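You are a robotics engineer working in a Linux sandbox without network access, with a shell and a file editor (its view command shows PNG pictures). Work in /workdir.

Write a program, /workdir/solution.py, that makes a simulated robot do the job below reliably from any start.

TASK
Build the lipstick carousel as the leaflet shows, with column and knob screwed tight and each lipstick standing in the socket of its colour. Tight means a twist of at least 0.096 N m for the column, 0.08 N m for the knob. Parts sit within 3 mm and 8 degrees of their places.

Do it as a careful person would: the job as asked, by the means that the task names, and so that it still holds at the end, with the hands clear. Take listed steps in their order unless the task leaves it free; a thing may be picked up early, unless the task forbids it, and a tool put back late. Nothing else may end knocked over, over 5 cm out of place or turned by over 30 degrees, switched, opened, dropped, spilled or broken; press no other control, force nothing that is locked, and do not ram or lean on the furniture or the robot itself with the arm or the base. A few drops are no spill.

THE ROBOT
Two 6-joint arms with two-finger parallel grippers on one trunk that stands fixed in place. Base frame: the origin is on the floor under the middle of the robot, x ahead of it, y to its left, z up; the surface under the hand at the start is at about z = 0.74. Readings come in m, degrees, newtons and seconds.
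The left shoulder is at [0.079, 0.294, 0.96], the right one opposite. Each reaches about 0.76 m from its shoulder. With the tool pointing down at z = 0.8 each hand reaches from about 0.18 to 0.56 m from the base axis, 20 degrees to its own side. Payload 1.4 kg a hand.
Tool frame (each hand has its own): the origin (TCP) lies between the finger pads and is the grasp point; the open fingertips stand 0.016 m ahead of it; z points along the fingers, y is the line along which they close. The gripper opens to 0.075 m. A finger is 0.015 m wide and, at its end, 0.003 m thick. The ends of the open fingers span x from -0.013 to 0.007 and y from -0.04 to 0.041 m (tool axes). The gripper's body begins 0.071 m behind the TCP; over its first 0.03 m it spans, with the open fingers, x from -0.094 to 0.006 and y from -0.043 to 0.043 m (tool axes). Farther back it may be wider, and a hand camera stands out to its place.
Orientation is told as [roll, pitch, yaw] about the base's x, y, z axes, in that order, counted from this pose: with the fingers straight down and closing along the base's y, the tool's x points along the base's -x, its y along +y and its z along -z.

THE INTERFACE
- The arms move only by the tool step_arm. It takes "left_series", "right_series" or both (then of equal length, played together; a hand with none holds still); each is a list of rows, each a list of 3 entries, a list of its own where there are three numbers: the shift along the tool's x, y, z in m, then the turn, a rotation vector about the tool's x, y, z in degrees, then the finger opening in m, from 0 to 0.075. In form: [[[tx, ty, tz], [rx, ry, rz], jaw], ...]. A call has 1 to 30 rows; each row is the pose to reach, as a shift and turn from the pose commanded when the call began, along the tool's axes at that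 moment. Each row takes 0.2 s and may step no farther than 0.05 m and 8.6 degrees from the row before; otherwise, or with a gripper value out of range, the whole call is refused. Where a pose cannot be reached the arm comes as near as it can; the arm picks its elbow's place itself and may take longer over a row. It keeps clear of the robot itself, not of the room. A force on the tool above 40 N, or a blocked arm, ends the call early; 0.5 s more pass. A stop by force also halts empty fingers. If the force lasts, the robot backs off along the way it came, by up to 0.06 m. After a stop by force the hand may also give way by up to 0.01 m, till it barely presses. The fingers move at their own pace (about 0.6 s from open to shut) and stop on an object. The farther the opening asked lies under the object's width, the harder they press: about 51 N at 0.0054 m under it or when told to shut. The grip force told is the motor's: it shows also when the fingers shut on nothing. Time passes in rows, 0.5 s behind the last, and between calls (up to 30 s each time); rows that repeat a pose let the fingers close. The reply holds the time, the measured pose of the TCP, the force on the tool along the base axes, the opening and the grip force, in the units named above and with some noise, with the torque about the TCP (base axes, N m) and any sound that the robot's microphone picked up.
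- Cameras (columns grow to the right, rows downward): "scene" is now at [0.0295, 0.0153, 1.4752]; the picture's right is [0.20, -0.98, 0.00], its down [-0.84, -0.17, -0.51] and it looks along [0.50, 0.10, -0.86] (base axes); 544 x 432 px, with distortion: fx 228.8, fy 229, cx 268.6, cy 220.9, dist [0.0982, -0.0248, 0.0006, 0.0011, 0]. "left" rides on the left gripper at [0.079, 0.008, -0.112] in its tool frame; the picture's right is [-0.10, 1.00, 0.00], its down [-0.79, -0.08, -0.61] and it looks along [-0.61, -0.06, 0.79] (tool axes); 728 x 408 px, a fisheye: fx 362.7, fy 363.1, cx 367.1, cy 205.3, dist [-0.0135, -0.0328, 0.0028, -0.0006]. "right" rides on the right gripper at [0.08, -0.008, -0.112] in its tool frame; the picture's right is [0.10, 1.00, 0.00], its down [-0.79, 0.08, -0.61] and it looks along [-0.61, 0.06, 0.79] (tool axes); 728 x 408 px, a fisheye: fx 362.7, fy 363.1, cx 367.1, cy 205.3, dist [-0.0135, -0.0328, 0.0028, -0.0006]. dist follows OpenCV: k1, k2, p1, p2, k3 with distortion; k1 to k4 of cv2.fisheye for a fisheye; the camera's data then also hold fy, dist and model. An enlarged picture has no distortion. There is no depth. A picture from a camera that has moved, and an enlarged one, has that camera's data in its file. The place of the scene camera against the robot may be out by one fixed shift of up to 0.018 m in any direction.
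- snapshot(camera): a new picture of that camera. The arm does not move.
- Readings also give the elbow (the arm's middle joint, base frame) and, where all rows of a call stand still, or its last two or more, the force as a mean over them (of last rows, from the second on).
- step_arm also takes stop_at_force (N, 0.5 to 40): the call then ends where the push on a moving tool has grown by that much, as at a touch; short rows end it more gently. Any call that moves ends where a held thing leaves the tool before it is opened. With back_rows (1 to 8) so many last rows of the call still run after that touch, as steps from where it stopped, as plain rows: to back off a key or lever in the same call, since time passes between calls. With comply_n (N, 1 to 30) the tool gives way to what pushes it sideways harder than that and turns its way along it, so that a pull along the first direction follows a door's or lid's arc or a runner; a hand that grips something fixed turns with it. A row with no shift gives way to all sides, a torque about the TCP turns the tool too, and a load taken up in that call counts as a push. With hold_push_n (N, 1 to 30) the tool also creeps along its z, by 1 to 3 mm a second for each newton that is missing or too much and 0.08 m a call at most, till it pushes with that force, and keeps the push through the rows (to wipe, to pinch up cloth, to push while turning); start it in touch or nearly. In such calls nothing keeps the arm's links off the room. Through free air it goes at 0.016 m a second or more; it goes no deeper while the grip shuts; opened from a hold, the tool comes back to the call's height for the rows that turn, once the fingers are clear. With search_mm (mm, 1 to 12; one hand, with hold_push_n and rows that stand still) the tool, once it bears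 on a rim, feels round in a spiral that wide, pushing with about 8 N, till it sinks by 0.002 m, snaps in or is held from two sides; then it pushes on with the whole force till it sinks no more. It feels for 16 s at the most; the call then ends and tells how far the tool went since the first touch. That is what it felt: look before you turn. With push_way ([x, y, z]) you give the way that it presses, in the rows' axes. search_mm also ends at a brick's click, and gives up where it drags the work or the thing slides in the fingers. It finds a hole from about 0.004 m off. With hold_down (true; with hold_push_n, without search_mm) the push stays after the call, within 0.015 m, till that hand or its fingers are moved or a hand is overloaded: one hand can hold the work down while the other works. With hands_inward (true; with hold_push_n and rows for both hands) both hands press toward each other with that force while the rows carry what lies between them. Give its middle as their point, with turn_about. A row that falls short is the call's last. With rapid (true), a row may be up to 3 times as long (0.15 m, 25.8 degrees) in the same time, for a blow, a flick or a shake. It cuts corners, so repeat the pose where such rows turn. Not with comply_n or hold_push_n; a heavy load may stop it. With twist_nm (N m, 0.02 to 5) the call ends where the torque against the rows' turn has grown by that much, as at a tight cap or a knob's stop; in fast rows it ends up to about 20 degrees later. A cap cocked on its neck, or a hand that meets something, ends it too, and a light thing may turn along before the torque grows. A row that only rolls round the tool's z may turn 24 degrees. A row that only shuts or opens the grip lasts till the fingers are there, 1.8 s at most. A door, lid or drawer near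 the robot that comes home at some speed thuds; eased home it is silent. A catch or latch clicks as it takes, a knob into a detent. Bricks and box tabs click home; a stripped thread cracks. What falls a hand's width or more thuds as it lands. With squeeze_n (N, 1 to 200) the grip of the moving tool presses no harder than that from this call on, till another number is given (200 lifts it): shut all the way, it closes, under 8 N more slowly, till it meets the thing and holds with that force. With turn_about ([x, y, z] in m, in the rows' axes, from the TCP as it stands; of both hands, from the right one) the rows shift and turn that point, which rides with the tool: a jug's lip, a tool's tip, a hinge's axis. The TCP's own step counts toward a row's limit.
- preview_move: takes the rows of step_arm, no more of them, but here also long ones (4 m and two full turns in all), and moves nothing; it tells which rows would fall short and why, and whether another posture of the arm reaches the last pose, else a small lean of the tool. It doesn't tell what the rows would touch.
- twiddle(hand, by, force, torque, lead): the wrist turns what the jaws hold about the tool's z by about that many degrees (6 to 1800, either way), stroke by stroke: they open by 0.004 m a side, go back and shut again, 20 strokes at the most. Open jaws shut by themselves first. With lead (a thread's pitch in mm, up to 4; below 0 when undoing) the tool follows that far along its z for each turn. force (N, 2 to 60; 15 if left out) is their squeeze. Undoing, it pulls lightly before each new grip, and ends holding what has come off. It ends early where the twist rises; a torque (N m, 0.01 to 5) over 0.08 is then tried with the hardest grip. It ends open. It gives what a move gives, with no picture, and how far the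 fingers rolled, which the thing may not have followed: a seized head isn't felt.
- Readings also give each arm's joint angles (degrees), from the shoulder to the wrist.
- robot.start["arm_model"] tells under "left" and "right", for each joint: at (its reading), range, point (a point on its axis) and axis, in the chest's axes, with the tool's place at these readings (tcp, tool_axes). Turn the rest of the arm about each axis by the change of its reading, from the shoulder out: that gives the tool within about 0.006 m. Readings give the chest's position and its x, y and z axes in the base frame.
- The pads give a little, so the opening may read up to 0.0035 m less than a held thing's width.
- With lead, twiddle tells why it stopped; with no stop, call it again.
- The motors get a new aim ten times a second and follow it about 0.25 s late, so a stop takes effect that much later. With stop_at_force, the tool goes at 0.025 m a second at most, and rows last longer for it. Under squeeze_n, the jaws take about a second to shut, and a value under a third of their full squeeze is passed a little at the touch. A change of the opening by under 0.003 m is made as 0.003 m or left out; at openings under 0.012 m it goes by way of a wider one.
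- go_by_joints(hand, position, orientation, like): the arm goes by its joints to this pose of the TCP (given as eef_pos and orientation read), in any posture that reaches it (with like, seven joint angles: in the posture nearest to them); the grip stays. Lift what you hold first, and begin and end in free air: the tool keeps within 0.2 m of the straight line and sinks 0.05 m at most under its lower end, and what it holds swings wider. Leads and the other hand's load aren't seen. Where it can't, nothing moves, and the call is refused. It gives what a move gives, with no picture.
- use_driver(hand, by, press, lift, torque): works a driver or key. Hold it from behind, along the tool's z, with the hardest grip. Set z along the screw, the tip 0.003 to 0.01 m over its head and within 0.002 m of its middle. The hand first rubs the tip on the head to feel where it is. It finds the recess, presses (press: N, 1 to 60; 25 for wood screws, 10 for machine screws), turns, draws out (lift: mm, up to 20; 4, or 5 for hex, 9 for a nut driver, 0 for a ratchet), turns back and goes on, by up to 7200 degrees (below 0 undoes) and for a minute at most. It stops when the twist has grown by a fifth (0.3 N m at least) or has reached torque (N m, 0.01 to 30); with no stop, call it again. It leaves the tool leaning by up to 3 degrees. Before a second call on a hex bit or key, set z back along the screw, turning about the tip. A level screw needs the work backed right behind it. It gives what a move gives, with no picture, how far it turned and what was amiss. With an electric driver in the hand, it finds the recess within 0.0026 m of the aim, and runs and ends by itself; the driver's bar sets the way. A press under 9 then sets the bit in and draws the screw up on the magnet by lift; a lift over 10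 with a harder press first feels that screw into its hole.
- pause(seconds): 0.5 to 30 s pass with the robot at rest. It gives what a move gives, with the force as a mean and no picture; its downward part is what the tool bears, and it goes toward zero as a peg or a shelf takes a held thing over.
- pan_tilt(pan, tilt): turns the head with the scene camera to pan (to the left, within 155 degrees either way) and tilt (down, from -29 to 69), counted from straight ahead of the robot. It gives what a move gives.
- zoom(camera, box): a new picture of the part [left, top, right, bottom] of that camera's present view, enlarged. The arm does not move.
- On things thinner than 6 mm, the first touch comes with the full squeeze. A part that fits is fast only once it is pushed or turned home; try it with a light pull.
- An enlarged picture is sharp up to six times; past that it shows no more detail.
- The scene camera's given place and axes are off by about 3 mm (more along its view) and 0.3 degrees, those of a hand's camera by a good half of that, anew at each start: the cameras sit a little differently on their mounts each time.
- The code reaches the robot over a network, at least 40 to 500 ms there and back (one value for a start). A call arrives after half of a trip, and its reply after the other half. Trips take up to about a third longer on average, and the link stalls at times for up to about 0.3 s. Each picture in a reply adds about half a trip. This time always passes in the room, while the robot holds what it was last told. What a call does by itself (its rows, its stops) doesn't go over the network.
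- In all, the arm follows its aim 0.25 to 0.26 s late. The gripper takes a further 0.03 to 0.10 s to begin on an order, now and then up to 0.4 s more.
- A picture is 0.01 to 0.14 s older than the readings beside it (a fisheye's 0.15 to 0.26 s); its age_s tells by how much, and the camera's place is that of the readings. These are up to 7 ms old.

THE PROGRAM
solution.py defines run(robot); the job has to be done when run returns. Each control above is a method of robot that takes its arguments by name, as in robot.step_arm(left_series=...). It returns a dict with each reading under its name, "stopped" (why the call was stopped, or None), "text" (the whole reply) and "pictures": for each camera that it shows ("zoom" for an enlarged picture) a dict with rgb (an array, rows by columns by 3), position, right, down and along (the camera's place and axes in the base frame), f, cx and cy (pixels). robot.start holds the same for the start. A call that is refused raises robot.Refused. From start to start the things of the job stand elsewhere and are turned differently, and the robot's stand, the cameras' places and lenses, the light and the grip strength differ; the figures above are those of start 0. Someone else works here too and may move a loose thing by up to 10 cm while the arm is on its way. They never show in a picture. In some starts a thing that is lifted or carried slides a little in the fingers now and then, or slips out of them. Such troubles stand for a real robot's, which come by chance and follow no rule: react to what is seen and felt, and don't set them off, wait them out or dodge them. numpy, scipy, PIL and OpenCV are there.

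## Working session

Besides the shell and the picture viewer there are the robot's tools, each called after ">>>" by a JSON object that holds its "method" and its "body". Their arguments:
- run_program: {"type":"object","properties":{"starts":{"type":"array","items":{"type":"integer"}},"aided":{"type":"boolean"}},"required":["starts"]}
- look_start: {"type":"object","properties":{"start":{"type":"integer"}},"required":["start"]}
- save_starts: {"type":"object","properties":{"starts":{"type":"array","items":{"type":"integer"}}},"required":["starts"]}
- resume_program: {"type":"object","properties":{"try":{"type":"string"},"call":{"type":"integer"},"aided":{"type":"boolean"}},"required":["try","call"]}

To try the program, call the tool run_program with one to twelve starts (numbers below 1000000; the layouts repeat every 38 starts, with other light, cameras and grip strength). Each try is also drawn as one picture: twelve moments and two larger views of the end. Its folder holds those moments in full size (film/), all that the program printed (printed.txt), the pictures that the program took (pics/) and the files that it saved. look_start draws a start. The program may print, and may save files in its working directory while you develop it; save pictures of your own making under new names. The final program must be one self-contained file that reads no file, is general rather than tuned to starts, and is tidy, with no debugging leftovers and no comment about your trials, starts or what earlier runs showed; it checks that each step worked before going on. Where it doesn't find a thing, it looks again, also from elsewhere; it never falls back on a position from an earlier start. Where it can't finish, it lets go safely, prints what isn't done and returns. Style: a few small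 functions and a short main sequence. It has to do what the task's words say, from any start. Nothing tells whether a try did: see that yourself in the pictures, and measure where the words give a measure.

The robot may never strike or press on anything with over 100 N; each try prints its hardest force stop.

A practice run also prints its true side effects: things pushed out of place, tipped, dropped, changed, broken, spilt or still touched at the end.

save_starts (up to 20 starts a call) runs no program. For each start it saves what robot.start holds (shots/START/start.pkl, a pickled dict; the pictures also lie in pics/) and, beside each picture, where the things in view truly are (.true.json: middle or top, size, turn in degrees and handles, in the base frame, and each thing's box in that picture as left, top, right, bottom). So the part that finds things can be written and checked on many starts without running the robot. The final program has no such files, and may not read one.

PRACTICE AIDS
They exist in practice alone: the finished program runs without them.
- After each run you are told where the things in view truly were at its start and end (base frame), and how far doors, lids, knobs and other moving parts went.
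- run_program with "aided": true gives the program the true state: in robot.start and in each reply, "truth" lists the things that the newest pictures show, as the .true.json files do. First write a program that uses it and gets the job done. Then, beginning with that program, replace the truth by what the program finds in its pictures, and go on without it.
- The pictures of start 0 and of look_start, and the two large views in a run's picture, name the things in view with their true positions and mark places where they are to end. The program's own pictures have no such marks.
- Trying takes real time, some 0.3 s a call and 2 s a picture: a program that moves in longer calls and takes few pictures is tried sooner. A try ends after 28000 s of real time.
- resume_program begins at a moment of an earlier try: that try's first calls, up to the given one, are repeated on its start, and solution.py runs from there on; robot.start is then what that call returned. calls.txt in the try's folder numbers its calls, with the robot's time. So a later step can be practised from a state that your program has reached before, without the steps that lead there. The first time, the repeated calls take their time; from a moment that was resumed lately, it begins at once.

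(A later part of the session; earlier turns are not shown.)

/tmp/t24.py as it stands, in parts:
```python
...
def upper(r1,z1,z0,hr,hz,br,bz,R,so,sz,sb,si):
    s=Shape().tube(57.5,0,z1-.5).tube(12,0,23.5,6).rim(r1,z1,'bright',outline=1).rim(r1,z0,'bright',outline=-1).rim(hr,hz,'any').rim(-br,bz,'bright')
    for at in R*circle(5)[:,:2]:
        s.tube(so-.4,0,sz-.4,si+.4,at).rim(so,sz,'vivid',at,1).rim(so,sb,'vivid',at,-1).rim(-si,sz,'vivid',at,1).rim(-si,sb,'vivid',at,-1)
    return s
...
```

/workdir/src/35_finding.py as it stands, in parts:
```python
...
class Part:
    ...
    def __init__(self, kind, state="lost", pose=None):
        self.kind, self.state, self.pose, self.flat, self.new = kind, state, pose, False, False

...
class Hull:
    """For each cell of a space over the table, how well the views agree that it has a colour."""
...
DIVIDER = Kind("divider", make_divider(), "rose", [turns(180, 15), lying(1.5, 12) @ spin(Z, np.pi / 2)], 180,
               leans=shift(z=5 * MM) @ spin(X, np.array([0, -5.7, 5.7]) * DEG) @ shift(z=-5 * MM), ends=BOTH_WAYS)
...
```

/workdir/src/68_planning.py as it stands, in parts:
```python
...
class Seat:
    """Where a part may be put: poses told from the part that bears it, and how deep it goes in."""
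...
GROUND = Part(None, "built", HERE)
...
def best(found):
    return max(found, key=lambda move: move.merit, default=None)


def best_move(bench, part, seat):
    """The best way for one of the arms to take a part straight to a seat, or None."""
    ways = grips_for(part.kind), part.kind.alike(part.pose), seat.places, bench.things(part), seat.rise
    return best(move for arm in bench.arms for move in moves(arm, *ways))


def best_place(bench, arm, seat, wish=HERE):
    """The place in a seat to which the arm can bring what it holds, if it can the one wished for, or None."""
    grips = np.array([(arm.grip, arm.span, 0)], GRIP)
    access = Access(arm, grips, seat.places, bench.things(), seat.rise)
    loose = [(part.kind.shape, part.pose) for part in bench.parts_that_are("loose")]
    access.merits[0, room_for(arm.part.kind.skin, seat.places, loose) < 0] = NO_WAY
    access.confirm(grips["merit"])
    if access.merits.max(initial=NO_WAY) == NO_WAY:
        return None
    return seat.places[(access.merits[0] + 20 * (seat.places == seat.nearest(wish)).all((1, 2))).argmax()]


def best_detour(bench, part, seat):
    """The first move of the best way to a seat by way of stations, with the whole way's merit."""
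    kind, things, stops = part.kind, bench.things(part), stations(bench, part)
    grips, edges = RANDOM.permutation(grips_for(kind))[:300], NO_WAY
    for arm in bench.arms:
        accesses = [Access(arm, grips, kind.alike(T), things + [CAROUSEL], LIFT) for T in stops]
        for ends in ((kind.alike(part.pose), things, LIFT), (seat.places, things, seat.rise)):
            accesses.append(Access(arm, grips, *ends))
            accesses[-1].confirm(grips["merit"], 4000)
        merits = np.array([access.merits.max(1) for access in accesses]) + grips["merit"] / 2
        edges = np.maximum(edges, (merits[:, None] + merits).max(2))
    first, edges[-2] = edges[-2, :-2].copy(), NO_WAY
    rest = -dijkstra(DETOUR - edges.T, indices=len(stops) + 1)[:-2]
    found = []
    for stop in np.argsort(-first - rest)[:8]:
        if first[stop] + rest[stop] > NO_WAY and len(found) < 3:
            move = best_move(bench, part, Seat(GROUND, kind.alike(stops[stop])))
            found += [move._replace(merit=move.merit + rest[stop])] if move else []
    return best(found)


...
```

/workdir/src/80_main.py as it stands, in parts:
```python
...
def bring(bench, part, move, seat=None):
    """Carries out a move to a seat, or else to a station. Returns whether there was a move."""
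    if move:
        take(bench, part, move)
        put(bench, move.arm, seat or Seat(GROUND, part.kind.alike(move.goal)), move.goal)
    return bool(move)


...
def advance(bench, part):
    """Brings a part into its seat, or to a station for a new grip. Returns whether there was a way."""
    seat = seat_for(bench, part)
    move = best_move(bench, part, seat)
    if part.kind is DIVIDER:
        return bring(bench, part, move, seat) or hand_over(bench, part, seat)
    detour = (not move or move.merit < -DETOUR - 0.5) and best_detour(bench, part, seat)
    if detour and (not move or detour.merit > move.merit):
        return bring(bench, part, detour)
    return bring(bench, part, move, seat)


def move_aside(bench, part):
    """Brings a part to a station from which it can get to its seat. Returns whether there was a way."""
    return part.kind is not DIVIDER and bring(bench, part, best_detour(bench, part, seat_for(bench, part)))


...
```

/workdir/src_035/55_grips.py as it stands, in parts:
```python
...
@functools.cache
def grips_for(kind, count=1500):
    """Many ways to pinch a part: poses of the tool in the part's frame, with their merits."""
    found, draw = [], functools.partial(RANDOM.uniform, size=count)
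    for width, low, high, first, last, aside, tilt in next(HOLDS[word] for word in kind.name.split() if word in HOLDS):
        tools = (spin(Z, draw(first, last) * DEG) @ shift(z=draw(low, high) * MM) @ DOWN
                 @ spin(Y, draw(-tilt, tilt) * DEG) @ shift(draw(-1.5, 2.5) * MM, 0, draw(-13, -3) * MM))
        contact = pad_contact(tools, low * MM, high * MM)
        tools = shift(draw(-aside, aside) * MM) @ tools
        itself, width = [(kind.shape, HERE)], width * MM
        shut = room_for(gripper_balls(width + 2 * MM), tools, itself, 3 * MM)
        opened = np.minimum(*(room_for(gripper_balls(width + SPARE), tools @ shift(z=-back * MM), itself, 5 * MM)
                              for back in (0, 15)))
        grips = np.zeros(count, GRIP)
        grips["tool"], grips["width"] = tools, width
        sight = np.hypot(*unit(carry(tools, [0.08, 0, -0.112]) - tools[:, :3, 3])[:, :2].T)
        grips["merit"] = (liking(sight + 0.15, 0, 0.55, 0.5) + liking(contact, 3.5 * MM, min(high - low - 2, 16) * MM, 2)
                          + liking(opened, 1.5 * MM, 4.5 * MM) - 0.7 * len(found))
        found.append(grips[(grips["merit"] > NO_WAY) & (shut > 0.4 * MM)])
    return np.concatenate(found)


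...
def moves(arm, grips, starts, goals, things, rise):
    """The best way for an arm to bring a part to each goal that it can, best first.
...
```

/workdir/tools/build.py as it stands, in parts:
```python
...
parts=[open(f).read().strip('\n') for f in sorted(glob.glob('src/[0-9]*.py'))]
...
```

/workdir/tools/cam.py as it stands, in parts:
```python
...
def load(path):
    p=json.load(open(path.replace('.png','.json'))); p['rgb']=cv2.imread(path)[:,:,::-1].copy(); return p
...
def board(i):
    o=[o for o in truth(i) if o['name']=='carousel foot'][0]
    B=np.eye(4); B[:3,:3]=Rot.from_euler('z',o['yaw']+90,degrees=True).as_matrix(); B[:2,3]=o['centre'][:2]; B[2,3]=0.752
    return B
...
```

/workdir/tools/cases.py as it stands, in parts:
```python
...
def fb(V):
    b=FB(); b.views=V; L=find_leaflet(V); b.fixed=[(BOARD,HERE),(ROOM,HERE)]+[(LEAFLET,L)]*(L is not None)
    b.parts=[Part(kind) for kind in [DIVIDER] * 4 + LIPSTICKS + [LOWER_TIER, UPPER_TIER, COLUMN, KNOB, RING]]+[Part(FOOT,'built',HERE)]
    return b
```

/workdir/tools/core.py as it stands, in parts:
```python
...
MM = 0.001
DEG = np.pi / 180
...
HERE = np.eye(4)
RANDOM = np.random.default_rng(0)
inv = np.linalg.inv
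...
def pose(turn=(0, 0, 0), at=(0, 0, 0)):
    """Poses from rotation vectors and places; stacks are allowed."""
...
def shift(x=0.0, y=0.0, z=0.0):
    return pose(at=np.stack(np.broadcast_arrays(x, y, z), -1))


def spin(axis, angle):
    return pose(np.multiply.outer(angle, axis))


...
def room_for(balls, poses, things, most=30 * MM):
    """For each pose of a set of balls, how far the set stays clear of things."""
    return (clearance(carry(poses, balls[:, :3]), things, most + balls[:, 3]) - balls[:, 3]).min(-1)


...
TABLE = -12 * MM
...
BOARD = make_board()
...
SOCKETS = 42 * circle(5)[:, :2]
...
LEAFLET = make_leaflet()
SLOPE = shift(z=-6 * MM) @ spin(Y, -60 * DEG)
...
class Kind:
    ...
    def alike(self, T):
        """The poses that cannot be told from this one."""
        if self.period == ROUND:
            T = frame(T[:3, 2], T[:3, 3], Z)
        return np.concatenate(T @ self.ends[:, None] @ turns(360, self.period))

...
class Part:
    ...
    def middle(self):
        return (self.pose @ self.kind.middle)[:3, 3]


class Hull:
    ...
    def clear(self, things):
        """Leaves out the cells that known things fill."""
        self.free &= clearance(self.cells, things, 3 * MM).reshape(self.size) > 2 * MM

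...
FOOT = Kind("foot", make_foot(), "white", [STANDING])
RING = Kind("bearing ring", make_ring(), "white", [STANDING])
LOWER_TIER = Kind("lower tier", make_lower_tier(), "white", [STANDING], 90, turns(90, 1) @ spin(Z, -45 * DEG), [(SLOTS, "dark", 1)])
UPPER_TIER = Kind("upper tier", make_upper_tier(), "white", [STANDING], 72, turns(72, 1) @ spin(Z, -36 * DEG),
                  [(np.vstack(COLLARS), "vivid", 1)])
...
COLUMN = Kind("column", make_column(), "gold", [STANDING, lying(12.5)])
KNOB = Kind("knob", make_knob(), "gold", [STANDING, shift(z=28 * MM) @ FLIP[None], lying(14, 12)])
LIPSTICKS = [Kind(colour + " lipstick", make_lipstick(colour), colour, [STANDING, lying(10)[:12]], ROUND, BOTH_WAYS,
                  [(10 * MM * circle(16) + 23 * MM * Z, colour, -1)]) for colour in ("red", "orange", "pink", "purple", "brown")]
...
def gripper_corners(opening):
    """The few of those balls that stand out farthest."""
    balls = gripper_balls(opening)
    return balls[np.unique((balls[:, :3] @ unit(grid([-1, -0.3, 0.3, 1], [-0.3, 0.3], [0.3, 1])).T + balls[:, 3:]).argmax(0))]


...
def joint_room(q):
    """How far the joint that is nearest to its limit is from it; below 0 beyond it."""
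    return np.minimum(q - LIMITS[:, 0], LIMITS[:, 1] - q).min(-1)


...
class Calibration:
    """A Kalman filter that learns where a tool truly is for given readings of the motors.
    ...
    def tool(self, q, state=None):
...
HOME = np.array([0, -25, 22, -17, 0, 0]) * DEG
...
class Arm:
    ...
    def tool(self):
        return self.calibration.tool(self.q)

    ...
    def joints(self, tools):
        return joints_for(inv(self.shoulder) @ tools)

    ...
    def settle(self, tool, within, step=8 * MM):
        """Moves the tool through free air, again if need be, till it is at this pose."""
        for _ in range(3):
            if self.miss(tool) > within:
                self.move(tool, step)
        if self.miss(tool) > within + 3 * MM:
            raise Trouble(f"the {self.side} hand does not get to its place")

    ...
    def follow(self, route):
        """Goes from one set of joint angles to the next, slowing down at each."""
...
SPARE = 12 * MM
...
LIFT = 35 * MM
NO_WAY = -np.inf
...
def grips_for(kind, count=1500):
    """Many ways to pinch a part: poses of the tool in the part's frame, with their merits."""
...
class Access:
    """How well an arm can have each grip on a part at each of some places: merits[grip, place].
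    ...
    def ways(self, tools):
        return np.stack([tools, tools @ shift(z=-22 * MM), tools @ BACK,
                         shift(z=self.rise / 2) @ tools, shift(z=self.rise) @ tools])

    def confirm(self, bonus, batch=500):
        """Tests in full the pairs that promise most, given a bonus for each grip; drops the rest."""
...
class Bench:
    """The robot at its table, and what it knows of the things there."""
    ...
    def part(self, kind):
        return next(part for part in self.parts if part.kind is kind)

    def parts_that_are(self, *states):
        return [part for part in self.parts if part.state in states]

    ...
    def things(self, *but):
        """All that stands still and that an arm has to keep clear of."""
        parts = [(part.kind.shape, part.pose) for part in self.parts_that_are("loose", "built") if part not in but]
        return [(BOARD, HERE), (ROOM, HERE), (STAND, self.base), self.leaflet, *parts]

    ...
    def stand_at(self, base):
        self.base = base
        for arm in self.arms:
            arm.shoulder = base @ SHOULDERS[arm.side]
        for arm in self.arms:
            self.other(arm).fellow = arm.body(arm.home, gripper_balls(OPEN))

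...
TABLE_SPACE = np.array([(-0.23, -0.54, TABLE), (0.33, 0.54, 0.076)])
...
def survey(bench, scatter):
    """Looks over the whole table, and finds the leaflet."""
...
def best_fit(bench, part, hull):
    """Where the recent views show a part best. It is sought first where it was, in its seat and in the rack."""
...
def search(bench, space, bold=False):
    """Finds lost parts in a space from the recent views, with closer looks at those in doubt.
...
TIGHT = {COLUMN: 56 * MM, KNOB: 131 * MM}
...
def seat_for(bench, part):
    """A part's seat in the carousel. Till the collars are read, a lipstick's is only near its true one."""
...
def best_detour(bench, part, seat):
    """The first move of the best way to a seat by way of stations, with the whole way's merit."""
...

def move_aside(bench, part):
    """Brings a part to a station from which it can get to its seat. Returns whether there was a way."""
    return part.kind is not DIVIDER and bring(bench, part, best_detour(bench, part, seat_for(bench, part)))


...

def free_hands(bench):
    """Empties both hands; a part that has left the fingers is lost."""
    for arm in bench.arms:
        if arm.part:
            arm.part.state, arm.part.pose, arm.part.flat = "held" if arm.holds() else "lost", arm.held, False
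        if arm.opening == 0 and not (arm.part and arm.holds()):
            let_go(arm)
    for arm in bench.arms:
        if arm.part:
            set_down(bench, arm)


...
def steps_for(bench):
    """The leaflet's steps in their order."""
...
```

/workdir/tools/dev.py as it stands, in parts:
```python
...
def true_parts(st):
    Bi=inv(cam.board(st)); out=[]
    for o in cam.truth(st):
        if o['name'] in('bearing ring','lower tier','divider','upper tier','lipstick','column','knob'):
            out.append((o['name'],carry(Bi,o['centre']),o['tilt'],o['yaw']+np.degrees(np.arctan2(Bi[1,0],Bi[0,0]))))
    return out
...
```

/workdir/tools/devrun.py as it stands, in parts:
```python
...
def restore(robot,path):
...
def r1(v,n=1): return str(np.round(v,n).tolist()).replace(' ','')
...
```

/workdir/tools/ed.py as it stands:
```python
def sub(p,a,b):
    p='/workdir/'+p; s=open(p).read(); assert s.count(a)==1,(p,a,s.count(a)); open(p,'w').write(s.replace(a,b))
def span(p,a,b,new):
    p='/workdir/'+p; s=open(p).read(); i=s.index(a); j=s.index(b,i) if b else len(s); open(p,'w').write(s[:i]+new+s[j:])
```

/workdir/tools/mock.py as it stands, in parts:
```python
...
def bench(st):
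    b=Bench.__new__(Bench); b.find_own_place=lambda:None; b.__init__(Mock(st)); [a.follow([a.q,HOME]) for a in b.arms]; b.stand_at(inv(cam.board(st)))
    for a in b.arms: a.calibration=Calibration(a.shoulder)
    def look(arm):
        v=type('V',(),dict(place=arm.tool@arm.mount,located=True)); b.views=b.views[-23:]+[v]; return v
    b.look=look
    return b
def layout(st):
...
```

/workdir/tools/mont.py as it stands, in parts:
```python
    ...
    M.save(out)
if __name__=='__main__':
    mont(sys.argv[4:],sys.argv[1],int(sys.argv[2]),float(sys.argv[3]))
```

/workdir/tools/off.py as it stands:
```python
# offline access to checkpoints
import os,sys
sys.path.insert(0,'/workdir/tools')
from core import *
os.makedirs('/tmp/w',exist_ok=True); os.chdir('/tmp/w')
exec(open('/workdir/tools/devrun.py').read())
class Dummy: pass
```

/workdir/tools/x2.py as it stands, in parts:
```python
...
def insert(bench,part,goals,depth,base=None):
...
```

```bash
cd /workdir; export PYTHONPATH=$PYTHONPATH:/workdir/tools OMP_NUM_THREADS=1; head -30 runs/036_start9/log.txt | cut -c1-250 | grep -v "^   part\|^   grip\|let go"; ls runs/036_start9/cp_[0-9]* runs/036_start9/cp_s* | sed 's/.*cp_//' | tr '\n' ' '; grep -n "purple" runs/036_start9/log.txt | cut -c1-200 | head -20
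```

```text
start 9 {'slips': [('lipstick', 6)]}
## 0 build_in bearing ring call 15 t 42
 found call 46 [('divide', 'l', '[48.0,88.0,30.0]', 0, 1), ('divide', 'l', '[48.0,118.0,30.0]', 0, 1), ('divide', 'l', '[48.0,148.0,30.0]', 0, 1), ('divide', 'l', '[48.0,178.0,30.0]', 0, 1), ('red li', 'l', '[-7.0,-197.0,36.0]', 0, 1), ('orange', 'l'
   aside purple lipstick
 take bearing ring left call 46 merit -0.6 w 48 at [-0.0,0.0,18.0] tilts 1 1 from [-62.0,118.0,0.0] to [0.0,0.0,16.0] 0
   dabs [6.2] [0.2,0.6,0.0]
## 1 build_in lower tier call 75 t 172
 take lower tier left call 75 merit -0.0 w 28 at [-2.0,-2.0,31.0] tilts 10 10 from [-43.0,326.0,0.0] to [0.0,-0.0,24.0] 0
   dabs [5.3] [-0.3,0.4,0.0]
   creep call 102 2 [-0.0,-0.1,0.0,0.6,-0.1,1.0]
## 2 build_in divider call 105 t 229
 take divider left call 105 merit -0.0 w 3 at [-11.0,0.0,56.0] tilts 6 6 from [48.0,88.0,-0.0] to [-29.0,34.0,29.0] 0
   dabs [7.8] [-0.2,-0.1,-0.0]
 take divider left call 136 merit -0.0 w 3 at [-11.0,0.0,49.0] tilts 8 8 from [48.0,118.0,0.0] to [-34.0,-29.0,29.0] 0
   dabs [1.5,7.0] [-0.2,0.3,0.0]
105.pkl 136.pkl 15.pkl 170.pkl 202.pkl 236.pkl 246.pkl 278.pkl 352.pkl 381.pkl 400.pkl 436.pkl 46.pkl 531.pkl 539.pkl 567.pkl 601.pkl 635.pkl 657.pkl 689.pkl 75.pkl s46.pkl 3: found call 46 [('divide', 'l', '[48.0,88.0,30.0]', 0, 1), ('divide', 'l', '[48.0,118.0,30.0]', 0, 1), ('divide', 'l', '[48.0,148.0,30.0]', 0, 1), ('divide', 'l', '[48.0,178.0,30.0]', 0, 1), ('red l
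4:   aside purple lipstick
91:   sockets {'red': 2, 'orange': 3, 'pink': 4, 'purple': 0, 'brown': 1}
113:   no way for purple lipstick
121:   no way for purple lipstick
130:   no way for purple lipstick
131: !! build_in call 689: the purple lipstick is out of reach
132:   no way for purple lipstick
133: !! build_in call 689: the purple lipstick is out of reach
134:   no way for purple lipstick
135: !! build_in call 689: the purple lipstick is out of reach
136:   no way for purple lipstick
137: !! build_in call 689: the purple lipstick is out of reach
138:   no way for purple lipstick
139: !! build_in call 689: the purple lipstick is out of reach
140:   no way for purple lipstick
141: !! build_in call 689: the purple lipstick is out of reach
142:   no way for purple lipstick
143: !! build_in call 689: the purple lipstick is out of reach
144:   no way for purple lipstick
```

View /workdir/runs/036_start9/film.png

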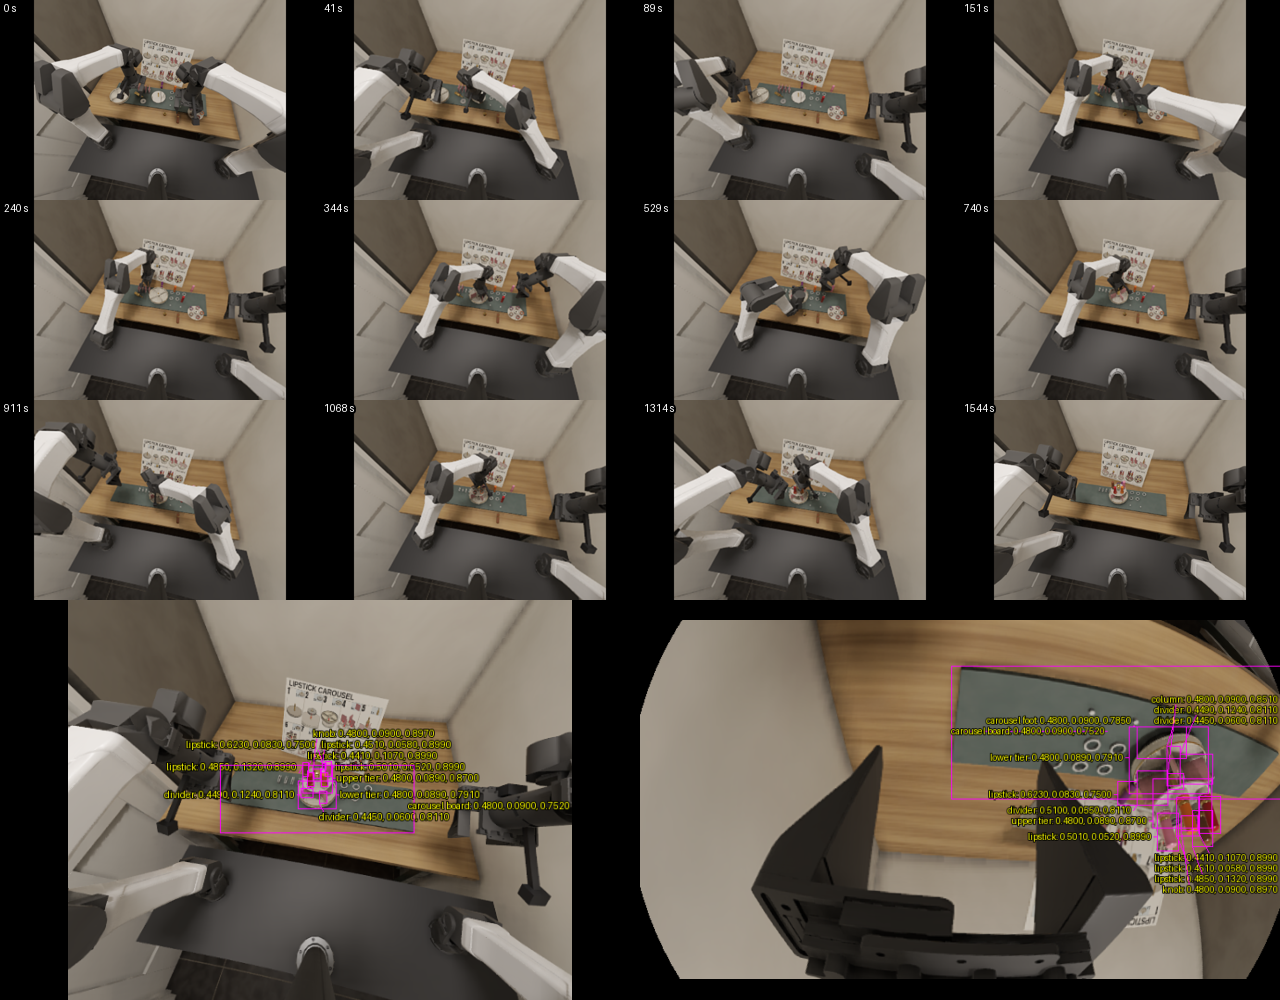

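```bash
cd /workdir; export PYTHONPATH=$PYTHONPATH:/workdir/tools OMP_NUM_THREADS=1
cat > /tmp/p.py <<'E'
from off import *
import core
b=restore(Dummy(),'/workdir/runs/036_start9/cp_46.pkl'); p=b.part(LIPSTICKS[3]); kind=p.kind
print(r1(p.pose[:3,3]/MM),r1(p.pose[:3,2],2),'leaflet',r1(b.leaflet[1][:3,3]/MM),r1(b.leaflet[1][:3,1],2))
G=grips_for(kind); S=kind.alike(p.pose); things=b.things(p); print(len(G),len(S))
for arm in b.arms:
    tools=(S@G['tool'][:,None]); W=np.repeat(G['width'][:,None],len(S),1)
    ok=-tools[...,2,2]>0; T=tools[ok]; 
    A=Access.__new__(Access); A.rise=LIFT
    jr=np.min([joint_room(arm.joints(w)) for w in A.ways(T)[::2]],0); jr0=joint_room(arm.joints(T))
    cr=room_for(gripper_corners(.0194+SPARE),T,things,3*MM)
    c2=room_for(gripper_corners(.0194+5*MM),T,things,3*MM)
    print(arm.side,len(T),'reach',(jr>1.5*DEG).sum(),(jr0>1.5*DEG).sum(),'corner',(cr>.4*MM).sum(),(c2>.4*MM).sum(),'both',((jr>1.5*DEG)&(cr>.4*MM)).sum(),((jr0>1.5*DEG)&(cr>.4*MM)).sum(),((jr>1.5*DEG)&(c2>.4*MM)).sum(),'best jr',jr[cr>.4*MM].max()/DEG,jr0[cr>.4*MM].max()/DEG)
    k=np.flatnonzero(cr>.4*MM); k=k[np.argsort(-jr[k])[:5]]
    for i in k: print('   z',r1(T[i][:3,2],2),'x',r1(T[i][:3,0],2),'q',r1(arm.joints(T[i])/DEG,0),r1(jr[i]/DEG),r1(jr0[i]/DEG))
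    a=Access(arm,G,S,things,LIFT); print('   first',(a.merits>NO_WAY).sum()); a.confirm(G['merit']); print('   conf',(a.merits>NO_WAY).sum(),a.merits.max())
print(best_detour(b,p,seat_for(b,p)))
E
python /tmp/p.py
```

```text
[106.8,-8.9,-2.2] [1.0,0.04,0.01] leaflet [190.1,16.6,-6.6] [0.2,0.98,0.0]
2997 36
left 54719 reach 4720 5393 corner 669 867 both 36 40 46 best jr 58.8260708771504 58.8260708771504
   z [0.67,-0.1,-0.74] x [-0.74,-0.15,-0.65] q [-23.0,53.0,-3.0,-92.0,10.0,26.0] 58.8 58.8
   z [0.67,-0.1,-0.73] x [-0.74,-0.15,-0.66] q [-23.0,55.0,-7.0,-90.0,10.0,25.0] 56.8 56.8
   z [0.62,-0.11,-0.78] x [-0.79,-0.14,-0.6] q [-22.0,57.0,-12.0,-83.0,8.0,26.0] 53.1 54.2
   z [0.66,0.03,-0.75] x [-0.75,-0.03,-0.66] q [-26.0,56.0,-9.0,-84.0,19.0,23.0] 52.0 53.2
   z [0.67,0.03,-0.75] x [-0.74,-0.03,-0.67] q [-26.0,58.0,-14.0,-82.0,18.0,22.0] 51.3 52.4
   first 36
   conf 7 -1.8335315968928445
right 54719 reach 3834 4122 corner 669 867 both 2 2 2 best jr 15.607143596367631 17.3934329874199
   z [0.66,0.16,-0.74] x [-0.75,0.08,-0.65] q [38.0,75.0,-49.0,-67.0,-16.0,-33.0] 15.6 17.4
   z [0.66,0.16,-0.73] x [-0.75,0.08,-0.66] q [38.0,81.0,-60.0,-61.0,-16.0,-33.0] 3.1 6.2
   z [0.51,-0.13,-0.85] x [-0.86,-0.12,-0.5] q [37.0,87.0,-76.0,-32.0,-24.0,-27.0] -10.2 -10.2
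   z [0.03,0.18,-0.98] x [-1.0,-0.04,-0.04] q [32.0,86.0,-76.0,-17.0,8.0,-30.0] -10.2 -10.2
   z [0.04,0.0,-1.0] x [-1.0,-0.04,-0.04] q [34.0,86.0,-76.0,-12.0,-1.0,-31.0] -10.2 -10.2
   first 2
   conf 0 -inf
None
```

```bash
cd /workdir; export PYTHONPATH=$PYTHONPATH:/workdir/tools OMP_NUM_THREADS=1; cat tools/mock.py; cat tools/cam.py | head -40; ls tools; python - <<'E'
import dev,cam
from core import *
for st in range(20):
    B=cam.board(st); print(st,np.round(B[:2,3],2).tolist(),round(np.degrees(np.arctan2(B[1,0],B[0,0]))),' '.join(f"{n[:3]}({c[0]/MM:.0f},{c[1]/MM:.0f})t{t}y{y:.0f}" for n,c,t,y in dev.true_parts(st) if c[0]>.1))
E
```

```text
from dev import *
class Mock:
    """Ideal kinematics, no pictures."""
    def __init__(s,st):
        s.start=pickle.load(open(f'/workdir/shots/{st}/start.pkl','rb')); s.T={h:readpose(s.start,h) for h in ('left','right')}; s.w={'left':.075,'right':.075}; s.t=0
    def reply(s):
        r=dict(stopped=None,clock=s.t,text='')
        for h,T in s.T.items():
            r[h+'_eef_pos']=T[:3,3].tolist(); r[h+'_orientation']=Rotation.from_matrix(T[:3,:3]@R0).as_euler('xyz',degrees=True).tolist(); r[h+'_gripper_width']=s.w[h]
        return r
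    def step_arm(s,**kw):
        for h in s.T:
            rows=kw.get(h+'_series')
            if rows:
                s.T[h]=s.T[h]@pose(np.radians(rows[-1][1]),rows[-1][0]); s.w[h]=rows[-1][2]; s.t+=0.2*len(rows)+0.8
        return s.reply()
def bench(st):
    b=Bench.__new__(Bench); b.find_own_place=lambda:None; b.__init__(Mock(st)); [a.follow([a.q,HOME]) for a in b.arms]; b.stand_at(inv(cam.board(st)))
    for a in b.arms: a.calibration=Calibration(a.shoulder)
    def look(arm):
        v=type('V',(),dict(place=arm.tool@arm.mount,located=True)); b.views=b.views[-23:]+[v]; return v
    b.look=look
    return b
def layout(st):
    b=bench(st); leaf,res=pickle.load(open(f'/workdir/view/found{st}.pkl','rb')); b.leaflet=(LEAFLET,leaf); tp=true_parts(st); b.unknown=[]
    for n,T in res:
        p=Part(KINDS[n]); p.pose=T.copy(); p.rests=True
        c=min([q[1] for q in tp if q[0] in n],key=lambda c:norm(c-p.middle))
        if norm(c-p.middle)>.003: p.pose[:3,3]+=c-p.middle
        b.parts.append(p)
    return b
import numpy as np, json, pickle, cv2
from scipy.spatial.transform import Rotation as Rot
def load(path):
    p=json.load(open(path.replace('.png','.json'))); p['rgb']=cv2.imread(path)[:,:,::-1].copy(); return p
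def campose(p):
    T=np.eye(4); R=np.array([p['right'],p['down'],p['along']],float).T
    T[:3,:3]=Rot.from_matrix(R).as_matrix(); T[:3,3]=p['position']; return T
def proj(p,X,T=None):
    T=campose(p) if T is None else T
    c=(np.asarray(X,float)-T[:3,3])@T[:3,:3]
    x,y,z=c[...,0],c[...,1],c[...,2]
    m=p.get('model')
    if m=='fisheye':
        r=np.hypot(x,y)+1e-12; t=np.arctan2(r,z); k=p['dist']
        s=t*(1+k[0]*t**2+k[1]*t**4+k[2]*t**6+k[3]*t**8)/r; a,b=x*s,y*s
    else:
        a,b=x/z,y/z
        if m=='radial':
            k1,k2,p1,p2,k3=p['dist']; r2=a*a+b*b; s=1+k1*r2+k2*r2**2+k3*r2**3
            a,b=a*s+2*p1*a*b+p2*(r2+2*a*a), b*s+p1*(r2+2*b*b)+2*p2*a*b
    return np.stack([p['f']*a+p['cx'],p.get('fy',p['f'])*b+p['cy']],-1)
def ray(p,uv,T=None):
    T=campose(p) if T is None else T
    uv=np.asarray(uv,float).reshape(-1,1,2); K=np.array([[p['f'],0,p['cx']],[0,p.get('fy',p['f']),p['cy']],[0,0,1]])
    m=p.get('model')
    if m=='fisheye': n=cv2.fisheye.undistortPoints(uv,K,np.array(p['dist'],float))
    else: n=cv2.undistortPoints(uv,K,np.array(p.get('dist',[0,0,0,0,0]),float))
    d=np.c_[n.reshape(-1,2),np.ones(len(n))]@T[:3,:3].T
    return d/np.linalg.norm(d,axis=1,keepdims=True)
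def onplane(p,uv,z,T=None):
    T=campose(p) if T is None else T
    d=ray(p,uv,T); return T[:3,3]+d*((z-T[2,3])/d[:,2:3])
def truth(i):
    T={}
    for c in ('scene','left','right'):
        for o in json.load(open(f'/workdir/shots/{i}/pics/000_{c}.true.json'))['things']: T[(o['name'],tuple(o['centre']))]=o
    return list(T.values())
def board(i):
    o=[o for o in truth(i) if o['name']=='carousel foot'][0]
    B=np.eye(4); B[:3,:3]=Rot.from_euler('z',o['yaw']+90,degrees=True).as_matrix(); B[:2,3]=o['centre'][:2]; B[2,3]=0.752
__pycache__
ba.py
build.py
cam.py
cases.py
core.py
dev.py
devrun.py
drive.py
ed.py
kin.py
mock.py
mont.py
off.py
p.sh
show.py
sum.py
t_cases.py
t_fill.py
t_find.py
t_hand.py
t_plan.py
t_s2.py
t_search.py
t_show.py
t_verify.py
x1.py
x10.py
x11.py
x12.py
x13.py
x14.py
x15.py
x16.py
x2.py
x3.py
x4.py
x5.py
x6.py
x7.py
x8.py
x9.py
x_survey.py
xall.py
xinj.py
xlib.py
0 [0.43, 0.09] 0 bea(105,45)t26y-80 lip(141,114)t90y-91 lip(146,-156)t90y-92
1 [0.48, 0.04] 0 lip(138,135)t90y90 lip(137,81)t90y-101
2 [0.38, 0.04] 0 upp(109,-320)t11y-44 lip(136,-138)t90y-90
3 [0.38, 0.14] 0 
4 [0.48, 0.04] 0 upp(109,-304)t11y-88 lip(136,93)t74y86 lip(133,-65)t56y69
5 [0.38, -0.01] 0 lip(136,-202)t85y48
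6 [0.48, 0.04] 0 lip(137,-145)t90y-93 lip(135,-13)t71y49
7 [0.44, -0.17] -45 upp(116,-317)t10y23
8 [0.38, 0.09] 0 lip(138,-32)t90y88 lip(140,-168)t90y88
9 [0.48, 0.09] 0 lip(124,-275)t0y132 lip(143,-7)t90y-87
10 [0.43, 0.14] 0 col(189,-203)t90y-16
11 [0.53, 0.09] 0 
12 [0.43, 0.09] 0 lip(112,-92)t0y48 lip(146,-156)t90y-92 lip(136,-30)t72y-76 col(166,152)t90y176
13 [0.38, 0.09] 0 lip(139,-219)t90y-91 lip(136,-35)t76y88
14 [0.43, 0.09] 0 lip(154,-324)t90y92 lip(137,-176)t90y91 lip(155,45)t90y83
15 [0.48, -0.01] 0 col(104,5)t90y79
16 [0.48, 0.14] 0 lip(128,-283)t0y-125
17 [0.38, 0.04] 0 lip(135,53)t71y87 lip(135,-69)t69y3 col(133,-5)t90y-162
18 [0.38, -0.01] 0 lip(122,-264)t0y71
19 [0.38, 0.09] 0 lip(137,-185)t90y91
```

```bash
cd /workdir; export PYTHONPATH=$PYTHONPATH:/workdir/tools OMP_NUM_THREADS=1
python - <<'E'
from ed import *
f='src/68_planning.py'
span(f,'def best_move(','def best_place','''def takeable(bench, part):
    """The grips that a hand may get on a part as it lies; where those are few, from a denser set."""
    for count in (1500, 9000):
        grips, starts = grips_for(part.kind, count), part.kind.alike(part.pose)
        merits = np.hstack([Access(arm, grips, starts, bench.things(part), LIFT).merits for arm in bench.arms])
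        grips = grips[merits.max(1) > NO_WAY]
        if len(grips) > 150:
            break
    return grips


def best_move(bench, part, seat, grips):
    """The best way for one of the arms to take a part straight to a seat, or None."""
    ways = grips, part.kind.alike(part.pose), seat.places, bench.things(part), seat.rise
    return best(move for arm in bench.arms for move in moves(arm, *ways))


''')
sub(f,'def best_detour(bench, part, seat):','def best_detour(bench, part, seat, first_grips):')
sub(f,'''    grips, edges = RANDOM.permutation(grips_for(kind))[:300], NO_WAY
''','''    grips = np.concatenate([RANDOM.permutation(some)[:200] for some in (first_grips, grips_for(kind))])
    edges = NO_WAY
''')
sub(f,'move = best_move(bench, part, Seat(GROUND, kind.alike(stops[stop])))','move = best_move(bench, part, Seat(GROUND, kind.alike(stops[stop])), first_grips)')
sub('src/55_grips.py','def grips_for(kind, count=1500):','def grips_for(kind, count=1500):')
f='src/80_main.py'
sub(f,'''    seat = seat_for(bench, part)
    move = best_move(bench, part, seat)
''','''    seat, grips = seat_for(bench, part), takeable(bench, part)
    move = best_move(bench, part, seat, grips)
''')
sub(f,'and best_detour(bench, part, seat)','and best_detour(bench, part, seat, grips)')
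sub(f,'''    return part.kind is not DIVIDER and bring(bench, part, best_detour(bench, part, seat_for(bench, part)))''',
'''    if part.kind is DIVIDER:
        return False
    return bring(bench, part, best_detour(bench, part, seat_for(bench, part), takeable(bench, part)))''')
sub(f'src/68_planning.py','for count in (1500, 9000):\n        grips, starts = grips_for(part.kind, count), part.kind.alike(part.pose)\n','starts = part.kind.alike(part.pose)\n    for dense in ((), (9000,)):\n        grips = grips_for(part.kind, *dense)\n')
E
python tools/build.py
cat > tools/layouts.py <<'E'
# gathers layouts (board pose, leaflet, part poses) from surveys into view/layouts.pkl
from cases import *
import cam,glob
P='/workdir/view/layouts.pkl'; out=pickle.load(open(P,'rb')) if os.path.exists(P) else {}
for d in sorted(glob.glob('/workdir/runs/0[3-9]*')):
    st=int(d.split('start')[1])%38
    for f in sorted(glob.glob(d+'/cp_[0-9]*.pkl'),key=lambda f:int(f.split('cp_')[1][:-4]))[:4]:
        if st in out: break
        b=restore(Dummy(),f)
        if all(p.state=='loose' for p in b.parts[:-1]): out[st]=(b.base,b.leaflet[1],[(p.kind.name,p.pose,p.flat) for p in b.parts[:-1]])
for st in dev.SURVEYED+[1]:
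    if st in out: continue
    V=[v for v in dev.survey(st)['views'] if v.located] if st!=1 else restore(Dummy(),'/workdir/runs/025_start1/cp_s32.pkl').views
    for v in V: v.maps={}
    b=fb(V); search(b,TABLE_SPACE,True)
    for p in b.parts_that_are('lost'):
        f=best_fit(b,p,Hull(V,*TABLE_SPACE,b.things())); p.pose,p.flat=f.pose,f.flat; print(st,p.kind.name,f.share,r1(p.middle/MM,0))
    out[st]=(inv(cam.board(st)),b.fixed[2][1],[(p.kind.name,p.pose,p.flat) for p in b.parts[:-1]])
pickle.dump(out,open(P,'wb')); print(sorted(out))
for st in sorted(out):
    L=out[st][1]; print(st,r1(inv(out[st][0])[:2,3],2),'leaf',r1(L[:2,3]/MM,0),round(np.degrees(np.arctan2(-L[0,1],L[1,1]))))
E
sed -i 's/self.kind, self.state, self.pose, self.flat, self.new/self.kind, self.state, self.pose, self.flat, self.new/' src/35_finding.py; python tools/layouts.py
```

```text
2330 lines
0 pink lipstick 0.8404255319148937 [-81.0,-279.0,36.0]
11 column 0.29743589743589743 [112.0,73.0,1.0]
13 knob 0.824 [-155.0,-53.0,3.0]
1 bearing ring 0.937984496124031 [-104.0,130.0,2.0]
[0, 1, 2, 3, 4, 5, 6, 7, 8, 9, 10, 11, 12, 13, 16]
0 [0.43,0.09] leaf [220.0,-20.0] -6
1 [0.48,0.04] leaf [212.0,-98.0] 12
2 [0.38,0.04] leaf [205.0,80.0] 8
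3 [0.38,0.14] leaf [152.0,-73.0] 0
4 [0.48,0.04] leaf [165.0,111.0] -6
5 [0.38,-0.01] leaf [188.0,-68.0] -7
6 [0.48,0.03] leaf [171.0,-87.0] 7
7 [0.44,-0.16] leaf [216.0,27.0] 4
8 [0.38,0.09] leaf [188.0,-3.0] 4
9 [0.48,0.09] leaf [190.0,17.0] -11
10 [0.43,0.14] leaf [198.0,-15.0] 3
11 [0.53,0.09] leaf [167.0,16.0] -4
12 [0.43,0.09] leaf [182.0,-127.0] 12
13 [0.38,0.09] leaf [163.0,-14.0] 5
16 [0.48,0.14] leaf [144.0,-8.0] -4
```

```bash
cd /workdir; export PYTHONPATH=$PYTHONPATH:/workdir/tools OMP_NUM_THREADS=1
cat > tools/plansim.py <<'E'
# planning-level simulation: ideal arms, no pictures.  plansim.py layout[:baselayout] ...
import sys,os,pickle,time
sys.path.insert(0,'/workdir/tools')
exec(open('/workdir/tools/core.py').read())
R0=np.diag([-1.,1,-1])
LAY=pickle.load(open('/workdir/view/layouts.pkl','rb'))
KINDS={k.name:k for k in [FOOT,RING,LOWER_TIER,UPPER_TIER,DIVIDER,COLUMN,KNOB]+LIPSTICKS}
def r1(v,n=0): return str(np.round(v,n).tolist()).replace(' ','').replace('.0','')
def tilt(T): return round(np.degrees(np.arccos(np.clip(-T[2,2],-1,1))))
class Mock:
    class Refused(Exception): pass
    def __init__(s):
        s.start=pickle.load(open('/workdir/shots/0/start.pkl','rb')); s.T={}; s.w={'left':.075,'right':.075}; s.t=0
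        for h in s.w:
            T=pose(at=s.start[h+'_eef_pos']); T[:3,:3]=Rotation.from_euler('xyz',s.start[h+'_orientation'],degrees=True).as_matrix()@R0; s.T[h]=T
    def step_arm(s,**kw):
        for h,a in zip(s.T,s.b.arms):
            rows=kw.get(h+'_series')
            if rows: s.T[h]=s.T[h]@pose(np.radians(rows[-1][1]),rows[-1][0]); s.w[h]=rows[-1][2] or a.span-.001; s.t+=0.2*len(rows)+0.8
        r=dict(stopped=None,clock=s.t,text='')
        for h,T in s.T.items():
            r[h+'_eef_pos']=T[:3,3].tolist(); r[h+'_orientation']=Rotation.from_matrix(T[:3,:3]@R0).as_euler('xyz',degrees=True).tolist(); r[h+'_gripper_width']=s.w[h]; r[h+'_torque']=[0,0,0]
        return r
def look(b,arm):
    v=type('V',(),dict(place=arm.tool@arm.mount,located=True,arm=arm)); b.views=b.views[-23:]+[v]; return v
Bench.look=look; Calibration.PLAY=1e-6
def see_part(b,p,*a): p.state='loose'; return 1
def see_grip(*a): pass
def follow_carousel(*a): return True
def find_lost(b):
    for p in b.parts_that_are('lost'): p.state='loose'
def read_collars(b): b.sockets=dict(zip(LIPSTICKS,RANDOM.permutation(SOCKETS)*MM))
def wind_down(arm,part,way,rows): part.pose=shift(z=TIGHT[part.kind]-part.pose[2,3])@part.pose
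def turn(arm,way,*a): arm.settle(way[0],1.5*MM); return 1
class Fit0(Fit):
    def __init__(s,shape,guess,*a,**k): s.pose=guess; s.share=0
Fit=Fit0
OUT=[]
def wrap(name,before=None,after=None):
    f=globals()[name]
    @functools.wraps(f)
    def g(*a):
        before and before(*a)
        try: r=f(*a)
        except Trouble as e:
            if not getattr(e,'told',0): e.told=1; OUT.append(f'!!{name}:{e}')
            raise
        after and after(r,*a); return r
    globals()[name]=g
wrap('take',lambda b,p,m,*x:OUT.append(f'{p.kind.name[:3]}{m.arm.side[0].upper()}{m.merit:.1f}'))
wrap('advance',None,lambda r,b,p:r or OUT.append(f'NOWAY({p.kind.name} {r1(p.middle/MM)})'))
wrap('move_aside',None,lambda r,b,p:OUT.append('<aside' if r else f'NOASIDE({p.kind.name} {r1(p.middle/MM)})'))
for n in('put','screw','build_in','check','free_hands'): wrap(n)
def make(st,base=None):
    m=Mock(); b=m.b=Bench(m); B,leaf,parts=LAY[st]
    for a in b.arms: a.follow([a.q,HOME])
    b.stand_at(LAY[st if base is None else base][0]); b.leaflet=(LEAFLET,leaf)
    for a in b.arms: a.calibration=Calibration(a.shoulder)
    for p,(n,T,flat) in zip(b.parts,parts): p.state,p.pose,p.flat,p.new='loose',T.copy(),flat,True
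    return b
def play(b,first=0,stop=99):
    try:
        for s in steps_for(b)[first:stop]:
            for k in range(3):
                try: free_hands(b); find_lost(b); s[0](b,*s[1:]); break
                except Trouble:
                    if k==2: raise
        return 'OK'
    except Trouble as e: return f'FAIL {e}'
if __name__=='__main__':
  for a in sys.argv[1:]:
    t=time.process_time(); OUT.clear(); b=make(*map(int,a.split(':'))); r=play(b)
    print(a,r,f'cpu {time.process_time()-t:.0f}',' '.join(o for o in OUT if not(o[3:4] in 'LR' and o[4:5] in '-0' and float(o[4:])>-2.5)),'| takes',sum(o[3:4] in 'LR' and o[4:5] in '-0' for o in OUT),flush=True)
E
(timeout 570 python tools/plansim.py 9 0 1 2 3 4 5 > /tmp/c0.txt 2>&1 &  timeout 570 python tools/plansim.py 6 7 8 10 12 13 16 > /tmp/c1.txt 2>&1; wait); cut -c1-400 /tmp/c0.txt /tmp/c1.txt
```

```text
9 OK cpu 55 purL-5.5 <aside knoL-4.3 broR-2.7 | takes 17
0 OK cpu 54 colL-2.9 <aside oraL-3.1 broR-3.5 | takes 17
1 OK cpu 70 purL-4.0 <aside <aside colR-2.6 <aside redR-2.8 oraL-3.8 | takes 19
2 OK cpu 41 redR-2.7 <aside purR-3.4 | takes 16
3 OK cpu 36 colL-2.8 <aside | takes 15
4 OK cpu 69 colR-2.7 oraR-2.8 purL-3.3 broR-3.1 | takes 18
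5 OK cpu 61 colR-2.7 pinR-3.4 purL-2.8 | takes 16
6 OK cpu 36 broR-2.8 | takes 15
7 OK cpu 43 broR-2.7 | takes 15
8 OK cpu 35 purR-3.2 | takes 15
10 OK cpu 64 colL-2.9 knoL-4.2 pinR-2.7 pinL-2.7 | takes 17
12 OK cpu 60 broL-3.5 <aside colL-2.8 oraR-3.5 pinR-2.7 | takes 18
13 OK cpu 92 redL-2.7 <aside broL-3.3 <aside colR-2.9 knoL-4.3 redL-2.7 redL-2.7 pinR-3.5 | takes 21
16 OK cpu 47 <aside knoL-3.8 | takes 16
```

```bash
cd /workdir; export PYTHONPATH=$PYTHONPATH:/workdir/tools OMP_NUM_THREADS=1
cat > tools/t_strip.py <<'E'
import sys; seed=int(sys.argv[1]); N=int(sys.argv[2])
exec(open('/workdir/tools/plansim.py').read().split("if __name__")[0])
rng=np.random.default_rng(seed); b=make(3); bad=0
for p in b.parts[4:-1]:
    if p.kind not in (LOWER_TIER,UPPER_TIER): p.state='missing'
for k in range(N):
    while 1:
        bx,by=rng.choice([.38,.43,.48,.48,.53]),rng.choice([-.01,.04,.09,.14])
        leaf=shift(rng.uniform(.14,.22),rng.uniform(-.13,.11))@spin(Z,rng.uniform(-12,12)*DEG)@SLOPE
        if rng.uniform()<.7:
            p=b.part(LIPSTICKS[0]); y=rng.uniform(-.3,.15); x=.1+rng.uniform(0.001,.015); yaw=rng.normal(0,4)*DEG
            for t in range(90,45,-2):
                T=shift(x+.01*np.cos(t*DEG),y,TABLE+.0098*np.sin(t*DEG))@spin(Z,yaw)@spin(Y,t*DEG)
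                if room_for(p.kind.skin,T,[(LEAFLET,leaf)])>0: break
        else:
            p=b.part(COLUMN); T=shift(rng.uniform(.1,.19),rng.uniform(-.22,.16),TABLE)@spin(Z,rng.uniform(0,7))@COLUMN.postures[1][0]; t=90
            if room_for(p.kind.skin,shift(z=.001)@T,[(LEAFLET,leaf),(BOARD,HERE)])<0: continue
        p.pose=T
        if bx+p.middle[0]<.635 and t>50: break
    b.stand_at(inv(shift(bx,by,.752))); b.leaflet=(LEAFLET,leaf); p.state='loose'; p.flat=t==90
    for a in b.arms: a.calibration=Calibration(a.shoulder)
    g=takeable(b,p); n=[]
    for a in b.arms:
        A=Access(a,g,p.kind.alike(T),b.things(p),LIFT); A.confirm(g['merit']); n.append(int((A.merits>NO_WAY).any(1).sum()))
    gap_=room_for(p.kind.skin,T,[(LEAFLET,leaf)],.2)
    if sum(n)<8: bad+=not sum(n); print(p.kind.name[:3],bx,by,'mid',r1(p.middle/MM),'t',t,'axis',r1(T[:3,2],1),'leaf',r1(leaf[:2,3]/MM),'gap',round(gap_/MM),len(g),n,flush=True)
    p.state='missing'
print('bad',bad,'of',N)
E
(timeout 570 python tools/t_strip.py 1 60 > /tmp/c0.txt 2>&1 &  timeout 570 python tools/t_strip.py 2 60 > /tmp/c1.txt 2>&1; wait); cut -c1-400 /tmp/c0.txt /tmp/c1.txt
```

```text
bad 0 of 60
bad 0 of 60
```

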